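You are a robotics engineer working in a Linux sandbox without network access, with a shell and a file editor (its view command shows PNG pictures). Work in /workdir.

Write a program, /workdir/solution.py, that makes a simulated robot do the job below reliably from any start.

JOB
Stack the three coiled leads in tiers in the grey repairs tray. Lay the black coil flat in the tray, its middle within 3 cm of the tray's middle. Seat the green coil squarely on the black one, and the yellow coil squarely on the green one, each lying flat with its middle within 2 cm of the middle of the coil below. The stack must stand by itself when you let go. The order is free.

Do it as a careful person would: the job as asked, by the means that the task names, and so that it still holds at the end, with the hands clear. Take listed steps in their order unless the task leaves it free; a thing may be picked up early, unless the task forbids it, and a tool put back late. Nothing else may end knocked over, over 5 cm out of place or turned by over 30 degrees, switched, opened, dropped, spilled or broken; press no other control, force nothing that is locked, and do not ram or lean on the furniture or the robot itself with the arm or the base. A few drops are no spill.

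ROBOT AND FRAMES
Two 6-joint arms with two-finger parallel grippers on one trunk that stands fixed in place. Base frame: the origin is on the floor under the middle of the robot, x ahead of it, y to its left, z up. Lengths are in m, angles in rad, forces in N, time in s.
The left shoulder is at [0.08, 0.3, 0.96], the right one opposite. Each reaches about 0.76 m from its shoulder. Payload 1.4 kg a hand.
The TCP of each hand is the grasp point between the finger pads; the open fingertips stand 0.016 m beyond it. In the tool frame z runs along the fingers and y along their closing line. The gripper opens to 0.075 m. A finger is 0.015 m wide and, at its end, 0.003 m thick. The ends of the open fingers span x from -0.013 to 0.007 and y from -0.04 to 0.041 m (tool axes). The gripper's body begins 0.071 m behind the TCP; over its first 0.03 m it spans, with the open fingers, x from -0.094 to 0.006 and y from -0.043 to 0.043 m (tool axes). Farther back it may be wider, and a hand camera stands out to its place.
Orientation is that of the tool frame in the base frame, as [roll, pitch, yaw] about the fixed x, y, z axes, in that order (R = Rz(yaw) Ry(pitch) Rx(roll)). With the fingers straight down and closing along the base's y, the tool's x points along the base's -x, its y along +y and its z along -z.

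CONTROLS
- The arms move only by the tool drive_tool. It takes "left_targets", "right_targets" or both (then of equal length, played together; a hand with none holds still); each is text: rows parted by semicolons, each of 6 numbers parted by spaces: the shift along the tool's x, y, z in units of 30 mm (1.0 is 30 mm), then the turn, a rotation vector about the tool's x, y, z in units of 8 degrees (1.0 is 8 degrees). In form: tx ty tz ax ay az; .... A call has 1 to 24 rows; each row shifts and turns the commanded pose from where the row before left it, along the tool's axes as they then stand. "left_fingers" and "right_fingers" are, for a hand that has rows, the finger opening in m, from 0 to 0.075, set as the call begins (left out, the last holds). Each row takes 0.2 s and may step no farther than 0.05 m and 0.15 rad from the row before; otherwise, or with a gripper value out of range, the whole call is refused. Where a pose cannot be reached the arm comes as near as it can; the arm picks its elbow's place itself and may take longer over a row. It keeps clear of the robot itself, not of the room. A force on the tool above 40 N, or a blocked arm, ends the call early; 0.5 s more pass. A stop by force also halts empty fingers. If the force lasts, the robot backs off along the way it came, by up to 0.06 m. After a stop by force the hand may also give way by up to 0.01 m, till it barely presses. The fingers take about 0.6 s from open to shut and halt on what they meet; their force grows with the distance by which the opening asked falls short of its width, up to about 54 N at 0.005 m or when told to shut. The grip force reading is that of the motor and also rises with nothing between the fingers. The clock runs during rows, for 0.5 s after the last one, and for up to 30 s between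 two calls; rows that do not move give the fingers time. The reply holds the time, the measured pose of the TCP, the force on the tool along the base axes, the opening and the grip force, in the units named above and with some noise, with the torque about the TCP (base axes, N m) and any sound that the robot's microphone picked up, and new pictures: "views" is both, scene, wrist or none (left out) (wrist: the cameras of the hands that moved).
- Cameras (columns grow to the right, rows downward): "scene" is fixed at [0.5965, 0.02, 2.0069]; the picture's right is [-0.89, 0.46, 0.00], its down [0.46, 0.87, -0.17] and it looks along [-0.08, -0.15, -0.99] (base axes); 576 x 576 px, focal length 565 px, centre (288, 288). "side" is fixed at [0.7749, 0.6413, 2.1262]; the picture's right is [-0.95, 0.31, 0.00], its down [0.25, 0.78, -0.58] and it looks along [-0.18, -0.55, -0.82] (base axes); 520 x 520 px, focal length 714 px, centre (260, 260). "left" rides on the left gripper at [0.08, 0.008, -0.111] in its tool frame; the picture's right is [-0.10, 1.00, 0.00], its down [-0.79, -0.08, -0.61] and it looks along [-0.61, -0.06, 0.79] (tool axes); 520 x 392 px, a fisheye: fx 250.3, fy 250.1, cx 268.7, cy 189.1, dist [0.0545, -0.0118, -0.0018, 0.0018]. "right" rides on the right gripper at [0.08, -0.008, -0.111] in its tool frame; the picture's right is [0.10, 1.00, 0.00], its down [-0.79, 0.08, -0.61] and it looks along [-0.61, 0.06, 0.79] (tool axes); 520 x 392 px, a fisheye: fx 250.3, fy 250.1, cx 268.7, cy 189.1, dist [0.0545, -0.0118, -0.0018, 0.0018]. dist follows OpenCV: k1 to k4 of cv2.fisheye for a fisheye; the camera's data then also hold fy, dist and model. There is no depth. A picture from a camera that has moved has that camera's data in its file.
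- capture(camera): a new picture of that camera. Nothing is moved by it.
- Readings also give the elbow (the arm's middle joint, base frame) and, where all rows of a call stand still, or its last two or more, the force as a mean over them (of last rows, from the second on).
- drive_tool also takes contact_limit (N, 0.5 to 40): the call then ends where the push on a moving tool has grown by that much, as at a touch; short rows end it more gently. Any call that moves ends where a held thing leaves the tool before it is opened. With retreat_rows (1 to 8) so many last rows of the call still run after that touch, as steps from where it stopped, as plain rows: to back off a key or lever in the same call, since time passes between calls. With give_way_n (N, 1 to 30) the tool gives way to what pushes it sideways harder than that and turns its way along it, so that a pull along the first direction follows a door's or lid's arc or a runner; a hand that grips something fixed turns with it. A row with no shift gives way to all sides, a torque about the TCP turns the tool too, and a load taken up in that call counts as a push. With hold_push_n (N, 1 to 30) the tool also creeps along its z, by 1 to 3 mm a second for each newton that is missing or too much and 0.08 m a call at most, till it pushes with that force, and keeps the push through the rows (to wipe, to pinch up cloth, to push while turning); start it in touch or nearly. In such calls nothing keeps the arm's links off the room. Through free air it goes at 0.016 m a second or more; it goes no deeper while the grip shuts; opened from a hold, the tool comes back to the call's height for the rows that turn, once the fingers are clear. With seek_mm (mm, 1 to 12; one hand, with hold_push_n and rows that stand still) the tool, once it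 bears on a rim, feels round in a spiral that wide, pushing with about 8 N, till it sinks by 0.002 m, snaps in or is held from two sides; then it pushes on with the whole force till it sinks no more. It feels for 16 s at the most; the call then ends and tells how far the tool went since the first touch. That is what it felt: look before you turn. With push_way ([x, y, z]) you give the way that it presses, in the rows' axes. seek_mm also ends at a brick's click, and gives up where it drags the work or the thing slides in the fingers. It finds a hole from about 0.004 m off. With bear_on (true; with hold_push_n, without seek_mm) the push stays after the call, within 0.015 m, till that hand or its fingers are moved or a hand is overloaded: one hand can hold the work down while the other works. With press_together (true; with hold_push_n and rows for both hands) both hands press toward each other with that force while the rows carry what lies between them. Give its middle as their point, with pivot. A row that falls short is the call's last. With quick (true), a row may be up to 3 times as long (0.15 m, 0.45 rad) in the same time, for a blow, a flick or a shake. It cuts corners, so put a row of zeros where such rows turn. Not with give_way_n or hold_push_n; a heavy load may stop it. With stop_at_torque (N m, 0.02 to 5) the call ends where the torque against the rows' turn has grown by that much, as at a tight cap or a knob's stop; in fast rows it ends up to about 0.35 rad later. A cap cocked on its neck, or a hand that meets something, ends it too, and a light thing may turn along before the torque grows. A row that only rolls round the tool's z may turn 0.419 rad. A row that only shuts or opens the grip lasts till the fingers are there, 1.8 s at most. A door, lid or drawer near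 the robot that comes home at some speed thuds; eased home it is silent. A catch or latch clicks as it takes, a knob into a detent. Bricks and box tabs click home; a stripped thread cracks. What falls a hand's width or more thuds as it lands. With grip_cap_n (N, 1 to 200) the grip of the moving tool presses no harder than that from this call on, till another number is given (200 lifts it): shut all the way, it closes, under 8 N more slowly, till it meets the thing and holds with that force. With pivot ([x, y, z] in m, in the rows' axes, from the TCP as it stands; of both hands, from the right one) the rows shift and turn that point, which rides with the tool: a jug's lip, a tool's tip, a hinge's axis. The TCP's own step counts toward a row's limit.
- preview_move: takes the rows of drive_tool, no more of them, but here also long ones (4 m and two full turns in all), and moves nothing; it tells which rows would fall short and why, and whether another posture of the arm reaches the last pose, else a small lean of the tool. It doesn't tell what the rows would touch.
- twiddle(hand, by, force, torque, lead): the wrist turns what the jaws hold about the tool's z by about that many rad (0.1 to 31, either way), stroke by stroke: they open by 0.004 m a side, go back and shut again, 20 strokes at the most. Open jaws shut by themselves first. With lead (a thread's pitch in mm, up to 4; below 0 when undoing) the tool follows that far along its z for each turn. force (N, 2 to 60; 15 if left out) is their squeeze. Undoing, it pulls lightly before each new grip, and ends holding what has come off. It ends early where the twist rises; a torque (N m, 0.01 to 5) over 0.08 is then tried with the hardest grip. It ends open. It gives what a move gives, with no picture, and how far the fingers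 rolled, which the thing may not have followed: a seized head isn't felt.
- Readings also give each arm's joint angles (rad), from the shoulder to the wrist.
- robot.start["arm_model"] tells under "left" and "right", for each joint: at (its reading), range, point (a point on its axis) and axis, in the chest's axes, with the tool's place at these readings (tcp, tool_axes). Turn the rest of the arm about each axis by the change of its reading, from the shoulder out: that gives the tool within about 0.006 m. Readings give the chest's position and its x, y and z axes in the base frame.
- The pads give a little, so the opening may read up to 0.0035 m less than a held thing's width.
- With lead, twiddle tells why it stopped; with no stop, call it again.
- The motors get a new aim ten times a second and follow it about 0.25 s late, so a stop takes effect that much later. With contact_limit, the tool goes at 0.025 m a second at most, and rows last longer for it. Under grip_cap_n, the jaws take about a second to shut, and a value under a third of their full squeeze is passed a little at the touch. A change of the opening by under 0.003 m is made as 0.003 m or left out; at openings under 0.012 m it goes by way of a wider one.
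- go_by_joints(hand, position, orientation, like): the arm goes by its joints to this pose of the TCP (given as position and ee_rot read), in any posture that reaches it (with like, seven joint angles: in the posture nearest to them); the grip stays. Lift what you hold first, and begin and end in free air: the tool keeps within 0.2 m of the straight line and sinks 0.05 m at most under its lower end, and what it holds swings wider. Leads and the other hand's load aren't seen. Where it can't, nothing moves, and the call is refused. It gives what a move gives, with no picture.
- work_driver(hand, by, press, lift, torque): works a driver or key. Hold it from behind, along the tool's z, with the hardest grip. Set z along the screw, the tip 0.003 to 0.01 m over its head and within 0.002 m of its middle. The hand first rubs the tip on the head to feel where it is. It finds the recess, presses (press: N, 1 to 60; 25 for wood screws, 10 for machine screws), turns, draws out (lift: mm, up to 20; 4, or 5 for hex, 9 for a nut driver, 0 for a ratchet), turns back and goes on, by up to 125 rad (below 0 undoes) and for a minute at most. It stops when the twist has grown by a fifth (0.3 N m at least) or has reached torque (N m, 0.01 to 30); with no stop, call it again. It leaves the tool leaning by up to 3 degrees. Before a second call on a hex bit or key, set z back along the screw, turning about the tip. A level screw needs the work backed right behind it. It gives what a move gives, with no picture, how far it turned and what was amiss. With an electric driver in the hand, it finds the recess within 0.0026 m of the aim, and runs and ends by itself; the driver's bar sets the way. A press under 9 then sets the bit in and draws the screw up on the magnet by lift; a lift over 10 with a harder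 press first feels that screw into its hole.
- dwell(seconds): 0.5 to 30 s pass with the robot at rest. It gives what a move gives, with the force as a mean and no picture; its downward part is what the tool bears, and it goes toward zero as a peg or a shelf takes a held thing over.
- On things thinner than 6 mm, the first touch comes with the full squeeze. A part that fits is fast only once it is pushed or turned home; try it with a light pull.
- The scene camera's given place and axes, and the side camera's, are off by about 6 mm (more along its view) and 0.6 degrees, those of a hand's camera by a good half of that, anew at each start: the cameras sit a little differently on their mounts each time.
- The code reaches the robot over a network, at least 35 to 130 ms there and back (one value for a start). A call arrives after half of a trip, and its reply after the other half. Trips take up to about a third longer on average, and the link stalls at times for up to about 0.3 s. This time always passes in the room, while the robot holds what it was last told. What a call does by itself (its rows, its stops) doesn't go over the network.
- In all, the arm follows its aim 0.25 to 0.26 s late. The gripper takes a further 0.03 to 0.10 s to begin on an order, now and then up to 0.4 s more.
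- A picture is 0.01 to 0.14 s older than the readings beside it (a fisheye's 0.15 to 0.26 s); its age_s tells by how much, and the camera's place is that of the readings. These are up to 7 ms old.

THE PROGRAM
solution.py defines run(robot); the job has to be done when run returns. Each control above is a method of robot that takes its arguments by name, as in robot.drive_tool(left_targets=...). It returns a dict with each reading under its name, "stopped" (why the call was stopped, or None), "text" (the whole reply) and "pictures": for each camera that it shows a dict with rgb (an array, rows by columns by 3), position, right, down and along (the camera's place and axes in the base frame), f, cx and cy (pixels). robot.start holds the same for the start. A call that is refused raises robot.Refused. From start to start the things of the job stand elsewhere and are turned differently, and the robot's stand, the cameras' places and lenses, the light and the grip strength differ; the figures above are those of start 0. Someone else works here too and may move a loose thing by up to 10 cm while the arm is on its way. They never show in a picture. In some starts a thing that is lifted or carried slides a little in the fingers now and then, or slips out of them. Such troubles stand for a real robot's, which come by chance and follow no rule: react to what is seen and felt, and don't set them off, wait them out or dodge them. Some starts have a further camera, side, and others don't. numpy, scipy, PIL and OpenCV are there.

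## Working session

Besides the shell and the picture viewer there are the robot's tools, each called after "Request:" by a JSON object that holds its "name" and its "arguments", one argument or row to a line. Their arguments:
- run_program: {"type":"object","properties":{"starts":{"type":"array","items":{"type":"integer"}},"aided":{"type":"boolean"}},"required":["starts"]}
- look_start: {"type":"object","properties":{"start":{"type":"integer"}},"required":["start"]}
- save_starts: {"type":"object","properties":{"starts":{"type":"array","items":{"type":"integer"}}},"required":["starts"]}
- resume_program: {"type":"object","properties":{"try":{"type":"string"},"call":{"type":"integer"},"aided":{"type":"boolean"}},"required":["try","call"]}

Start 0 reads:
clock: 0.0
left_position: [0.3072, 0.3013, 0.8847]
left_ee_rot: [3.135, 0.007, 3.14]
left_force: [-0.4, 0.1, 0.1]
left_ft_torque: [0.01, -0.02, 0.01]
left_grip_width: 0.075
left_grip_force: 0.1
left_joint angles: [0.0, 0.138, 0.0, 2.065, 0.932, 1.578, -0.002]
left_elbow: [0.1159, 0.2998, 1.2212]
right_position: [0.3058, -0.2998, 0.8842]
right_ee_rot: [-3.135, 0.0, -3.133]
right_force: [0.0, 0.2, -0.5]
right_ft_torque: [-0.01, 0.01, -0.01]
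right_grip_width: 0.075
right_grip_force: 0.0
right_joint angles: [0.005, 0.14, 0.0, 2.065, 0.935, 1.578, -0.003]
right_elbow: [0.1169, -0.2999, 1.221]
chest position: [-0.0001, -0.0001, 0.96]
chest axes: [[1.0, 0.0, 0.0], [0.0, 1.0, 0.0], [0.0, 0.0, 1.0]]
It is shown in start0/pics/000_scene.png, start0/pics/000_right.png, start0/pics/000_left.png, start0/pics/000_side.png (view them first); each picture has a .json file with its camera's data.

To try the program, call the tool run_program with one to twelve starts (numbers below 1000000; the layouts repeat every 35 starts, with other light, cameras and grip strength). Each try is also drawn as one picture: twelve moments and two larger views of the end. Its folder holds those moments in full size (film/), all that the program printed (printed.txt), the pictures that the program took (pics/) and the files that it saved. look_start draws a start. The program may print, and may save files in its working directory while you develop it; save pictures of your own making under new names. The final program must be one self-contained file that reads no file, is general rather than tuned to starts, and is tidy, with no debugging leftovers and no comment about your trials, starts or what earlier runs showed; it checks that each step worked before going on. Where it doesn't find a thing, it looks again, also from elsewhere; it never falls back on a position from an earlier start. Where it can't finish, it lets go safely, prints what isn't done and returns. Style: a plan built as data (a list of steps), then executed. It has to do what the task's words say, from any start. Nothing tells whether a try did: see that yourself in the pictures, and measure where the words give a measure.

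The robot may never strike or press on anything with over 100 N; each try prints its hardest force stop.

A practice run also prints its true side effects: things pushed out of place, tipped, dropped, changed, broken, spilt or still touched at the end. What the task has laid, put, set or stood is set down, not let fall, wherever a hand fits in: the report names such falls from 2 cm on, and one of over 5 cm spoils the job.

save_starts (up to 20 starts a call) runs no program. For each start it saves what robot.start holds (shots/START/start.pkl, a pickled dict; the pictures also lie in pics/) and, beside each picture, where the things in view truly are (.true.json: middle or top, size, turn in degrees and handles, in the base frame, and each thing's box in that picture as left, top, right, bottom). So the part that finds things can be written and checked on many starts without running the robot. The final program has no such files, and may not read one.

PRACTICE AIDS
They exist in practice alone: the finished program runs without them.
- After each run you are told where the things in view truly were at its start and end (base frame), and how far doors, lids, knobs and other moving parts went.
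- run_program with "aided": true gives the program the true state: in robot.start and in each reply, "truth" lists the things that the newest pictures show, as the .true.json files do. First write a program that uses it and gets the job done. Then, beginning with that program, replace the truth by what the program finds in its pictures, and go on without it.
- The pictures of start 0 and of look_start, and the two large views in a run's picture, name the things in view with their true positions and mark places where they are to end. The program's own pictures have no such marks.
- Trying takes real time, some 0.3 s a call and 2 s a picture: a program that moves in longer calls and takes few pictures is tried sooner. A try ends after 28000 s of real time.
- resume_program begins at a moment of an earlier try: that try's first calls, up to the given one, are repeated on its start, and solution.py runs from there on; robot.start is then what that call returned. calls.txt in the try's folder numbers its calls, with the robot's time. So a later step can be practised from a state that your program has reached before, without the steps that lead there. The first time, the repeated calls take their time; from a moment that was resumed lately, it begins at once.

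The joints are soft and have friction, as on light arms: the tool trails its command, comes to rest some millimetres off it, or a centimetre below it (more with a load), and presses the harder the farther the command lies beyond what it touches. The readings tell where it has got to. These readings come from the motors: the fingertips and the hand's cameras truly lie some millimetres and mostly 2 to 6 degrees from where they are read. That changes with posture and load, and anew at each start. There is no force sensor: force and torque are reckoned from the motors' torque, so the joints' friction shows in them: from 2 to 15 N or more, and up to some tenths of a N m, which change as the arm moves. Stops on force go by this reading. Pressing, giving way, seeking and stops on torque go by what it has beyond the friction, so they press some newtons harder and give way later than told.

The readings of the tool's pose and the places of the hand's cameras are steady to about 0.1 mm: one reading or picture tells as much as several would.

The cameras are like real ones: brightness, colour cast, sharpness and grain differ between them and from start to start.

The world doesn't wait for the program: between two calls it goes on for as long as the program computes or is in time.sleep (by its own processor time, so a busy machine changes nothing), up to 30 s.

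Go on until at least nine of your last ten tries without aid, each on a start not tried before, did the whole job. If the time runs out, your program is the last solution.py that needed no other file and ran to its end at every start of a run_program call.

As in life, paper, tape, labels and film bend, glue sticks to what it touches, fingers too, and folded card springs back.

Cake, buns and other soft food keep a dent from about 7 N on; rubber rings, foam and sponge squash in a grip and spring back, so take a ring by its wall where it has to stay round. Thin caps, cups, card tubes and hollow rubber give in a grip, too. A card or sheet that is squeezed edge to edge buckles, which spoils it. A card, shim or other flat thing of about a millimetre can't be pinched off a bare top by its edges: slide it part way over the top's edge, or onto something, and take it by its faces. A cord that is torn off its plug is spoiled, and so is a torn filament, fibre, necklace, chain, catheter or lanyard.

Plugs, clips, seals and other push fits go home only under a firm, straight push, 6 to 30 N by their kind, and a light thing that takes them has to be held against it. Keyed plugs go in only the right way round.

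```bash
cd /workdir; ls -laR . | head -50; for f in start0/pics/*.json; do echo $f; cat $f; echo; done; nproc; free -g; python3 -c "import cv2, numpy, scipy; print(cv2.__version__, numpy.__version__, scipy.__version__)"
```

```text
.:
total 16
drwxr-xr-x  4 agent agent 4096 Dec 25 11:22 .
drwxr-xr-x 22 root  root  4096 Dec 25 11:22 ..
drwxr-xr-x  2 agent agent 4096 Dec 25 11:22 pics
drwxr-xr-x  3 agent agent 4096 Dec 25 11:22 start0

./pics:
total 8
drwxr-xr-x 2 agent agent 4096 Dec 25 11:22 .
drwxr-xr-x 4 agent agent 4096 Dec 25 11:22 ..

./start0:
total 12
drwxr-xr-x 3 agent agent 4096 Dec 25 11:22 .
drwxr-xr-x 4 agent agent 4096 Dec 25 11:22 ..
drwxr-xr-x 2 agent agent 4096 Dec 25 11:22 pics

./start0/pics:
total 1652
drwxr-xr-x 2 agent agent   4096 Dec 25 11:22 .
drwxr-xr-x 3 agent agent   4096 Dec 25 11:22 ..
-rw-r--r-- 1 agent agent    274 Jan  1  1970 000_left.json
-rw-r--r-- 1 agent agent 288764 Jan  1  1970 000_left.png
-rw-r--r-- 1 agent agent    276 Jan  1  1970 000_right.json
-rw-r--r-- 1 agent agent 312819 Jan  1  1970 000_right.png
-rw-r--r-- 1 agent agent    196 Jan  1  1970 000_scene.json
-rw-r--r-- 1 agent agent 593134 Jan  1  1970 000_scene.png
-rw-r--r-- 1 agent agent    198 Jan  1  1970 000_side.json
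-rw-r--r-- 1 agent agent 466510 Jan  1  1970 000_side.png
start0/pics/000_left.json
{"position": [0.227, 0.3089, 0.9946], "right": [0.1011, 0.9948, 0.008], "down": [0.7842, -0.0846, 0.6147], "along": [0.6122, -0.0559, -0.7888], "f": 250.3, "cx": 268.7, "cy": 189.1, "fy": 250.1, "dist": [0.0545, -0.0118, -0.0018, 0.0018], "model": "fisheye", "age_s": 0.205}
start0/pics/000_right.json
{"position": [0.2258, -0.3077, 0.9962], "right": [-0.1055, 0.9944, -0.0058], "down": [0.7878, 0.0872, 0.6098], "along": [0.6069, 0.0598, -0.7926], "f": 250.3, "cx": 268.7, "cy": 189.1, "fy": 250.1, "dist": [0.0545, -0.0118, -0.0018, 0.0018], "model": "fisheye", "age_s": 0.22}
start0/pics/000_scene.json
{"position": [0.5965, 0.02, 2.0069], "right": [-0.8857, 0.4642, 0.0], "down": [0.4575, 0.8729, -0.1698], "along": [-0.0788, -0.1504, -0.9855], "f": 565.2, "cx": 288.0, "cy": 288.0, "age_s": 0.039}
start0/pics/000_side.json
{"position": [0.7749, 0.6413, 2.1262], "right": [-0.9501, 0.3119, 0.0], "down": [0.2548, 0.7761, -0.5768], "along": [-0.1799, -0.5481, -0.8169], "f": 714.3, "cx": 260.0, "cy": 260.0, "age_s": 0.044}
2
               total        used        free      shared  buff/cache   available
Mem:               3           0           3           0           0           3
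Swap:              0           0           0
4.12.0 2.3.5 1.16.1
```

View /workdir/start0/pics/000_scene.png

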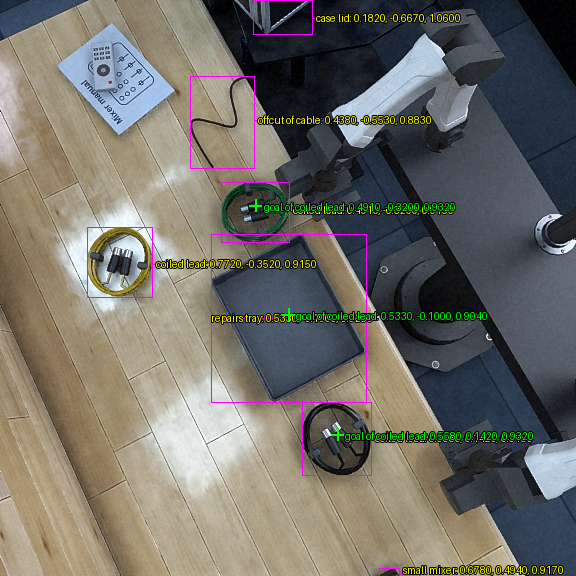

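View /workdir/start0/pics/000_side.png

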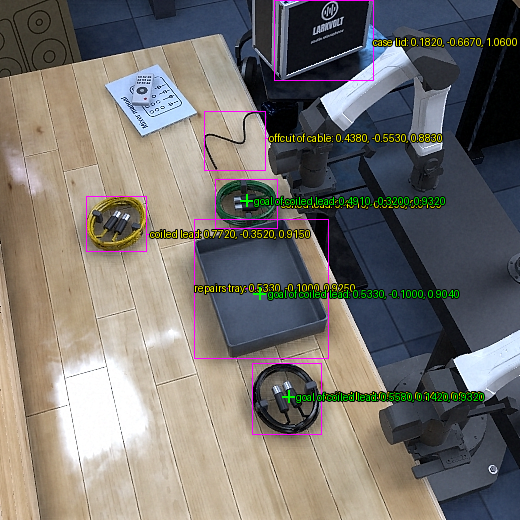

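View /workdir/start0/pics/000_left.png

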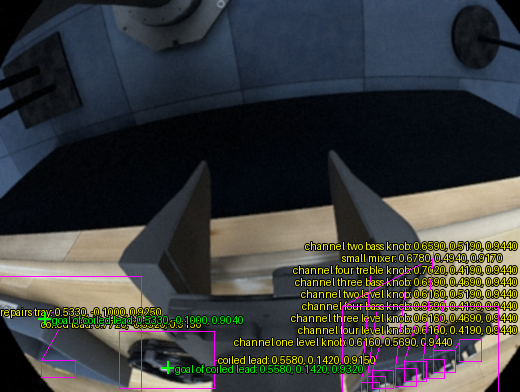

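View /workdir/start0/pics/000_right.png

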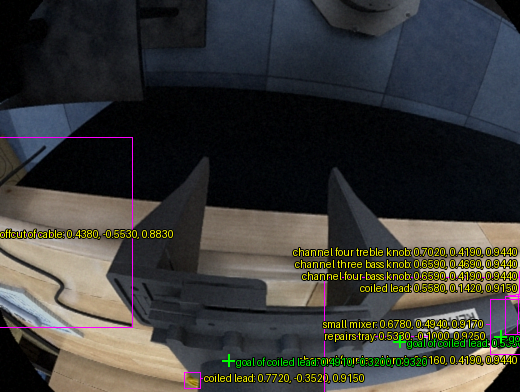

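Request:
{"name": "save_starts", "arguments": {
  "starts": [0,1,2,3,4,5,6,7,8,9,10,11,12,13,14,15,16,17,18,19]
}}

```text
shots/0: start.pkl, pics/000_scene.true.json, pics/000_right.true.json, pics/000_left.true.json, pics/000_side.true.json
shots/1: start.pkl, pics/000_scene.true.json, pics/000_right.true.json, pics/000_left.true.json, pics/000_side.true.json
shots/2: start.pkl, pics/000_scene.true.json, pics/000_right.true.json, pics/000_left.true.json, pics/000_side.true.json
shots/3: start.pkl, pics/000_scene.true.json, pics/000_right.true.json, pics/000_left.true.json, pics/000_side.true.json
shots/4: start.pkl, pics/000_scene.true.json, pics/000_right.true.json, pics/000_left.true.json, pics/000_side.true.json
shots/5: start.pkl, pics/000_scene.true.json, pics/000_right.true.json, pics/000_left.true.json, pics/000_side.true.json
shots/6: start.pkl, pics/000_scene.true.json, pics/000_right.true.json, pics/000_left.true.json, pics/000_side.true.json
shots/7: start.pkl, pics/000_scene.true.json, pics/000_right.true.json, pics/000_left.true.json, pics/000_side.true.json
shots/8: start.pkl, pics/000_scene.true.json, pics/000_right.true.json, pics/000_left.true.json, pics/000_side.true.json
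shots/9: start.pkl, pics/000_scene.true.json, pics/000_right.true.json, pics/000_left.true.json, pics/000_side.true.json
shots/10: start.pkl, pics/000_scene.true.json, pics/000_right.true.json, pics/000_left.true.json, pics/000_side.true.json
shots/11: start.pkl, pics/000_scene.true.json, pics/000_right.true.json, pics/000_left.true.json, pics/000_side.true.json
shots/12: start.pkl, pics/000_scene.true.json, pics/000_right.true.json, pics/000_left.true.json, pics/000_side.true.json
shots/13: start.pkl, pics/000_scene.true.json, pics/000_right.true.json, pics/000_left.true.json, pics/000_side.true.json
shots/14: start.pkl, pics/000_scene.true.json, pics/000_right.true.json, pics/000_left.true.json, pics/000_side.true.json
shots/15: start.pkl, pics/000_scene.true.json, pics/000_right.true.json, pics/000_left.true.json, pics/000_side.true.json
shots/16: start.pkl, pics/000_scene.true.json, pics/000_right.true.json, pics/000_left.true.json, pics/000_side.true.json
shots/17: start.pkl, pics/000_scene.true.json, pics/000_right.true.json, pics/000_left.true.json, pics/000_side.true.json
shots/18: start.pkl, pics/000_scene.true.json, pics/000_right.true.json, pics/000_left.true.json, pics/000_side.true.json
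shots/19: start.pkl, pics/000_scene.true.json, pics/000_right.true.json, pics/000_left.true.json, pics/000_side.true.json
```

```bash
cd /workdir; ls -R shots/0; cat shots/0/pics/000_scene.true.json; echo; python3 -c "
import pickle
d=pickle.load(open('shots/0/start.pkl','rb'))
for k,v in d.items():
    if k=='pictures':
        for c,p in v.items():
            print(c,{a:(b.shape if a=='rgb' else b) for a,b in p.items()})
    else: print(k,repr(v))
"; pip list 2>/dev/null
```

```text
shots/0:
pics
start.pkl

shots/0/pics:
000_left.json
000_left.png
000_left.true.json
000_right.json
000_right.png
000_right.true.json
000_scene.json
000_scene.png
000_scene.true.json
000_side.json
000_side.png
000_side.true.json
{"time_s": 0.0, "things": [{"name": "coiled lead", "centre": [0.558, 0.142, 0.915], "size": [0.125, 0.139, 0.03], "yaw": -176.0, "tilt": 0, "foot_top_z": [0.9, 0.931], "box": [302, 402, 371, 475]}, {"name": "repairs tray", "top": [0.533, -0.1, 0.904], "size": [0.24, 0.18], "yaw": -90.0}, {"name": "coiled lead", "centre": [0.491, -0.32, 0.915], "size": [0.125, 0.139, 0.03], "yaw": -101.0, "tilt": 0, "foot_top_z": [0.9, 0.931], "box": [221, 182, 289, 242]}, {"name": "coiled lead", "centre": [0.772, -0.352, 0.915], "size": [0.125, 0.139, 0.03], "yaw": 140.0, "tilt": 0, "foot_top_z": [0.9, 0.931], "box": [87, 227, 152, 297]}, {"name": "offcut of cable", "centre": [0.438, -0.553, 0.883], "corners": [[0.525, -0.538, 0.902], [0.523, -0.448, 0.902], [0.357, -0.597, 0.863], [0.357, -0.597, 0.857]], "top_z": 0.904, "box": [190, 76, 254, 168]}, {"name": "repairs tray", "centre": [0.533, -0.1, 0.925], "size": [0.26, 0.2, 0.05], "yaw": -90.0, "tilt": 0, "foot_top_z": [0.9, 0.95], "box": [211, 234, 366, 402]}, {"name": "channel four level knob", "centre": [0.616, 0.419, 0.944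], "handles": [[0.616, 0.419, 0.947]], "moves": "turns", "axis": [0.0, 0.0, -1.0], "pivot": [0.616, 0.419, 0.935], "now": 110.0, "shut_open": [0.0, 270.0]}, {"name": "channel three level knob", "centre": [0.616, 0.469, 0.944], "handles": [[0.616, 0.469, 0.947]], "moves": "turns", "axis": [0.0, 0.0, -1.0], "pivot": [0.616, 0.469, 0.935], "now": 160.0, "shut_open": [0.0, 270.0]}, {"name": "channel four bass knob", "centre": [0.659, 0.419, 0.944], "handles": [[0.659, 0.419, 0.947]], "moves": "turns", "axis": [0.0, 0.0, -1.0], "pivot": [0.659, 0.419, 0.935], "now": 70.0, "shut_open": [0.0, 270.0]}, {"name": "channel two level knob", "centre": [0.616, 0.519, 0.944], "handles": [[0.616, 0.519, 0.947]], "moves": "turns", "axis": [0.0, 0.0, -1.0], "pivot": [0.616, 0.519, 0.935], "now": 135.0, "shut_open": [0.0, 270.0]}, {"name": "channel three bass knob", "centre": [0.659, 0.469, 0.944], "handles": [[0.659, 0.469, 0.947]], "moves": "turns", "axis": [0.0, 0.0, -1.0], "pivot": [0.659, 0.469, 0.935], "now": 110.0, "shut_open": [0.0, 270.0]}, {"name": "channel one level knob", "centre": [0.616, 0.569, 0.944], "handles": [[0.616, 0.569, 0.947]], "moves": "turns", "axis": [0.0, 0.0, -1.0], "pivot": [0.616, 0.569, 0.935], "now": 70.0, "shut_open": [0.0, 270.0]}, {"name": "channel four treble knob", "centre": [0.702, 0.419, 0.944], "handles": [[0.702, 0.419, 0.947]], "moves": "turns", "axis": [0.0, 0.0, -1.0], "pivot": [0.702, 0.419, 0.935], "now": 135.0, "shut_open": [0.0, 270.0]}, {"name": "small mixer", "centre": [0.678, 0.494, 0.917], "size": [0.21, 0.21, 0.035], "yaw": -90.0, "tilt": 0, "foot_top_z": [0.9, 0.935], "box": [379, 568, 399, 576]}, {"name": "channel two bass knob", "centre": [0.659, 0.519, 0.944], "handles": [[0.659, 0.519, 0.947]], "moves": "turns", "axis": [0.0, 0.0,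 -1.0], "pivot": [0.659, 0.519, 0.935], "now": 160.0, "shut_open": [0.0, 270.0]}, {"name": "case lid", "centre": [0.182, -0.667, 1.06], "handles": [[0.182, -0.668, 1.166]], "moves": "turns", "axis": [-0.98, -0.21, 0.0], "pivot": [0.187, -0.694, 0.954], "now": 0.0, "shut_open": [0.0, 88.0], "box": [253, 0, 312, 34]}]}
stopped None
text 'clock: 0.0\nleft_position: [0.3072, 0.3013, 0.8847]\nleft_ee_rot: [3.135, 0.007, 3.14]\nleft_force: [-0.4, 0.1, 0.1]\nleft_ft_torque: [0.01, -0.02, 0.01]\nleft_grip_width: 0.075\nleft_grip_force: 0.1\nleft_joint angles: [0.0, 0.138, 0.0, 2.065, 0.932, 1.578, -0.002]\nleft_elbow: [0.1159, 0.2998, 1.2212]\nright_position: [0.3058, -0.2998, 0.8842]\nright_ee_rot: [-3.135, 0.0, -3.133]\nright_force: [0.0, 0.2, -0.5]\nright_ft_torque: [-0.01, 0.01, -0.01]\nright_grip_width: 0.075\nright_grip_force: 0.0\nright_joint angles: [0.005, 0.14, 0.0, 2.065, 0.935, 1.578, -0.003]\nright_elbow: [0.1169, -0.2999, 1.221]\nchest position: [-0.0001, -0.0001, 0.96]\nchest axes: [[1.0, 0.0, 0.0], [0.0, 1.0, 0.0], [0.0, 0.0, 1.0]]'
clock 0.0
left_position [0.3072, 0.3013, 0.8847]
left_ee_rot [3.135, 0.007, 3.14]
left_force [-0.4, 0.1, 0.1]
left_ft_torque [0.01, -0.02, 0.01]
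left_grip_width 0.075
left_grip_force 0.1
left_joint angles [0.0, 0.138, 0.0, 2.065, 0.932, 1.578, -0.002]
left_elbow [0.1159, 0.2998, 1.2212]
right_position [0.3058, -0.2998, 0.8842]
right_ee_rot [-3.135, 0.0, -3.133]
right_force [0.0, 0.2, -0.5]
right_ft_torque [-0.01, 0.01, -0.01]
right_grip_width 0.075
right_grip_force 0.0
right_joint angles [0.005, 0.14, 0.0, 2.065, 0.935, 1.578, -0.003]
right_elbow [0.1169, -0.2999, 1.221]
chest position [-0.0001, -0.0001, 0.96]
chest axes [[1.0, 0.0, 0.0], [0.0, 1.0, 0.0], [0.0, 0.0, 1.0]]
scene {'position': array([0.5965, 0.02  , 2.0069]), 'right': array([-0.8857,  0.4642,  0.    ]), 'down': array([ 0.4575,  0.8729, -0.1698]), 'along': array([-0.0788, -0.1504, -0.9855]), 'f': 565.2, 'cx': 288.0, 'cy': 288.0, 'age_s': 0.039, 'rgb': (576, 576, 3)}
right {'position': array([ 0.2258, -0.3077,  0.9962]), 'right': array([-0.1055,  0.9944, -0.0058]), 'down': array([0.7878, 0.0872, 0.6098]), 'along': array([ 0.6069,  0.0598, -0.7926]), 'f': 250.3, 'cx': 268.7, 'cy': 189.1, 'fy': 250.1, 'dist': array([ 0.0545, -0.0118, -0.0018,  0.0018]), 'model': 'fisheye', 'age_s': 0.22, 'rgb': (392, 520, 3)}
left {'position': array([0.227 , 0.3089, 0.9946]), 'right': array([0.1011, 0.9948, 0.008 ]), 'down': array([ 0.7842, -0.0846,  0.6147]), 'along': array([ 0.6122, -0.0559, -0.7888]), 'f': 250.3, 'cx': 268.7, 'cy': 189.1, 'fy': 250.1, 'dist': array([ 0.0545, -0.0118, -0.0018,  0.0018]), 'model': 'fisheye', 'age_s': 0.205, 'rgb': (392, 520, 3)}
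side {'position': array([0.7749, 0.6413, 2.1262]), 'right': array([-0.9501,  0.3119,  0.    ]), 'down': array([ 0.2548,  0.7761, -0.5768]), 'along': array([-0.1799, -0.5481, -0.8169]), 'f': 714.3, 'cx': 260.0, 'cy': 260.0, 'age_s': 0.044, 'rgb': (520, 520, 3)}
arm_model {'left': {'at': [-0.00017, 0.13806, 0.0, 2.0642, 0.93218, 1.57778, -0.00227], 'range': [[-2.58309, 3.01942], [-1.53589, 2.05949], [0.0, 0.0], [0.03491, 3.05433], [-1.53589, 1.53589], [0.03491, 3.10669], [-2.05949, 2.05949]], 'point': [[0.06, 0.3, -0.0409], [0.08, 0.3, 0.0], [0.08, 0.3, 0.0], [0.1163, 0.3, 0.2615], [0.3495, 0.3, 0.1653], [0.3895, 0.3, 0.0916], [0.3503, 0.3003, 0.056]], 'axis': [[0.0, 0.0, -1.0], [-0.0001, 1.0, 0.0], [0.0, 0.0, 0.0], [-0.0001, 1.0, 0.0], [-0.0001, 1.0, 0.0], [1.0, 0.0001, 0.0072], [-0.0072, -0.007, 1.0]], 'slides': [False, False, False, False, False, False, False], 'tcp': [0.3072, 0.3013, -0.0753], 'tool_axes': [[-1.0, 0.0021, -0.0071], [0.0021, 1.0, 0.007], [0.0072, 0.007, -1.0]]}, 'right': {'at': [0.00541, 0.13945, 0.0, 2.06542, 0.93585, 1.57743, -0.00349], 'range': [[-2.58309, 3.01942], [-1.53589, 2.05949], [0.0, 0.0], [0.03491, 3.05433], [-1.53589, 1.53589], [0.03491, 3.10669], [-2.05949, 2.05949]], 'point': [[0.06, -0.3, -0.0409], [0.08, -0.2999, 0.0], [0.08, -0.2999, 0.0], [0.1167, -0.2997, 0.2614], [0.3496, -0.2984, 0.1646], [0.3892, -0.2982, 0.0906], [0.3497, -0.2986, 0.0553]], 'axis': [[0.0, 0.0, 1.0], [-0.0055, 1.0, 0.0], [0.0, 0.0, 0.0], [-0.0055, 1.0, 0.0], [-0.0055, 1.0, 0.0], [-1.0, -0.0055, -0.0008], [0.0008, -0.0066, -1.0]], 'slides': [False, False, False, False, False, False, False], 'tcp': [0.3058, -0.2999, -0.0757], 'tool_axes': [[-1.0, -0.009, -0.0007], [-0.009, 0.9999, -0.0066], [0.0008, -0.0066, -1.0]]}}
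```

Request:
{"name": "save_starts", "arguments": {
  "starts": [20,21,22,23,24,25,26,27,28,29,30,31,32,33,34,35,36,37,38,39]
}}

```text
shots/20: start.pkl, pics/000_scene.true.json, pics/000_right.true.json, pics/000_left.true.json, pics/000_side.true.json
shots/21: start.pkl, pics/000_scene.true.json, pics/000_right.true.json, pics/000_left.true.json, pics/000_side.true.json
shots/22: start.pkl, pics/000_scene.true.json, pics/000_right.true.json, pics/000_left.true.json, pics/000_side.true.json
shots/23: start.pkl, pics/000_scene.true.json, pics/000_right.true.json, pics/000_left.true.json, pics/000_side.true.json
shots/24: start.pkl, pics/000_scene.true.json, pics/000_right.true.json, pics/000_left.true.json, pics/000_side.true.json
shots/25: start.pkl, pics/000_scene.true.json, pics/000_right.true.json, pics/000_left.true.json, pics/000_side.true.json
shots/26: start.pkl, pics/000_scene.true.json, pics/000_right.true.json, pics/000_left.true.json, pics/000_side.true.json
shots/27: start.pkl, pics/000_scene.true.json, pics/000_right.true.json, pics/000_left.true.json, pics/000_side.true.json
shots/28: start.pkl, pics/000_scene.true.json, pics/000_right.true.json, pics/000_left.true.json, pics/000_side.true.json
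shots/29: start.pkl, pics/000_scene.true.json, pics/000_right.true.json, pics/000_left.true.json, pics/000_side.true.json
shots/30: start.pkl, pics/000_scene.true.json, pics/000_right.true.json, pics/000_left.true.json, pics/000_side.true.json
shots/31: start.pkl, pics/000_scene.true.json, pics/000_right.true.json, pics/000_left.true.json, pics/000_side.true.json
shots/32: start.pkl, pics/000_scene.true.json, pics/000_right.true.json, pics/000_left.true.json, pics/000_side.true.json
shots/33: start.pkl, pics/000_scene.true.json, pics/000_right.true.json, pics/000_left.true.json, pics/000_side.true.json
shots/34: start.pkl, pics/000_scene.true.json, pics/000_right.true.json, pics/000_left.true.json, pics/000_side.true.json
shots/35: start.pkl, pics/000_scene.true.json, pics/000_right.true.json, pics/000_left.true.json, pics/000_side.true.json
shots/36: start.pkl, pics/000_scene.true.json, pics/000_right.true.json, pics/000_left.true.json, pics/000_side.true.json
shots/37: start.pkl, pics/000_scene.true.json, pics/000_right.true.json, pics/000_left.true.json, pics/000_side.true.json
shots/38: start.pkl, pics/000_scene.true.json, pics/000_right.true.json, pics/000_left.true.json, pics/000_side.true.json
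shots/39: start.pkl, pics/000_scene.true.json, pics/000_right.true.json, pics/000_left.true.json, pics/000_side.true.json
```

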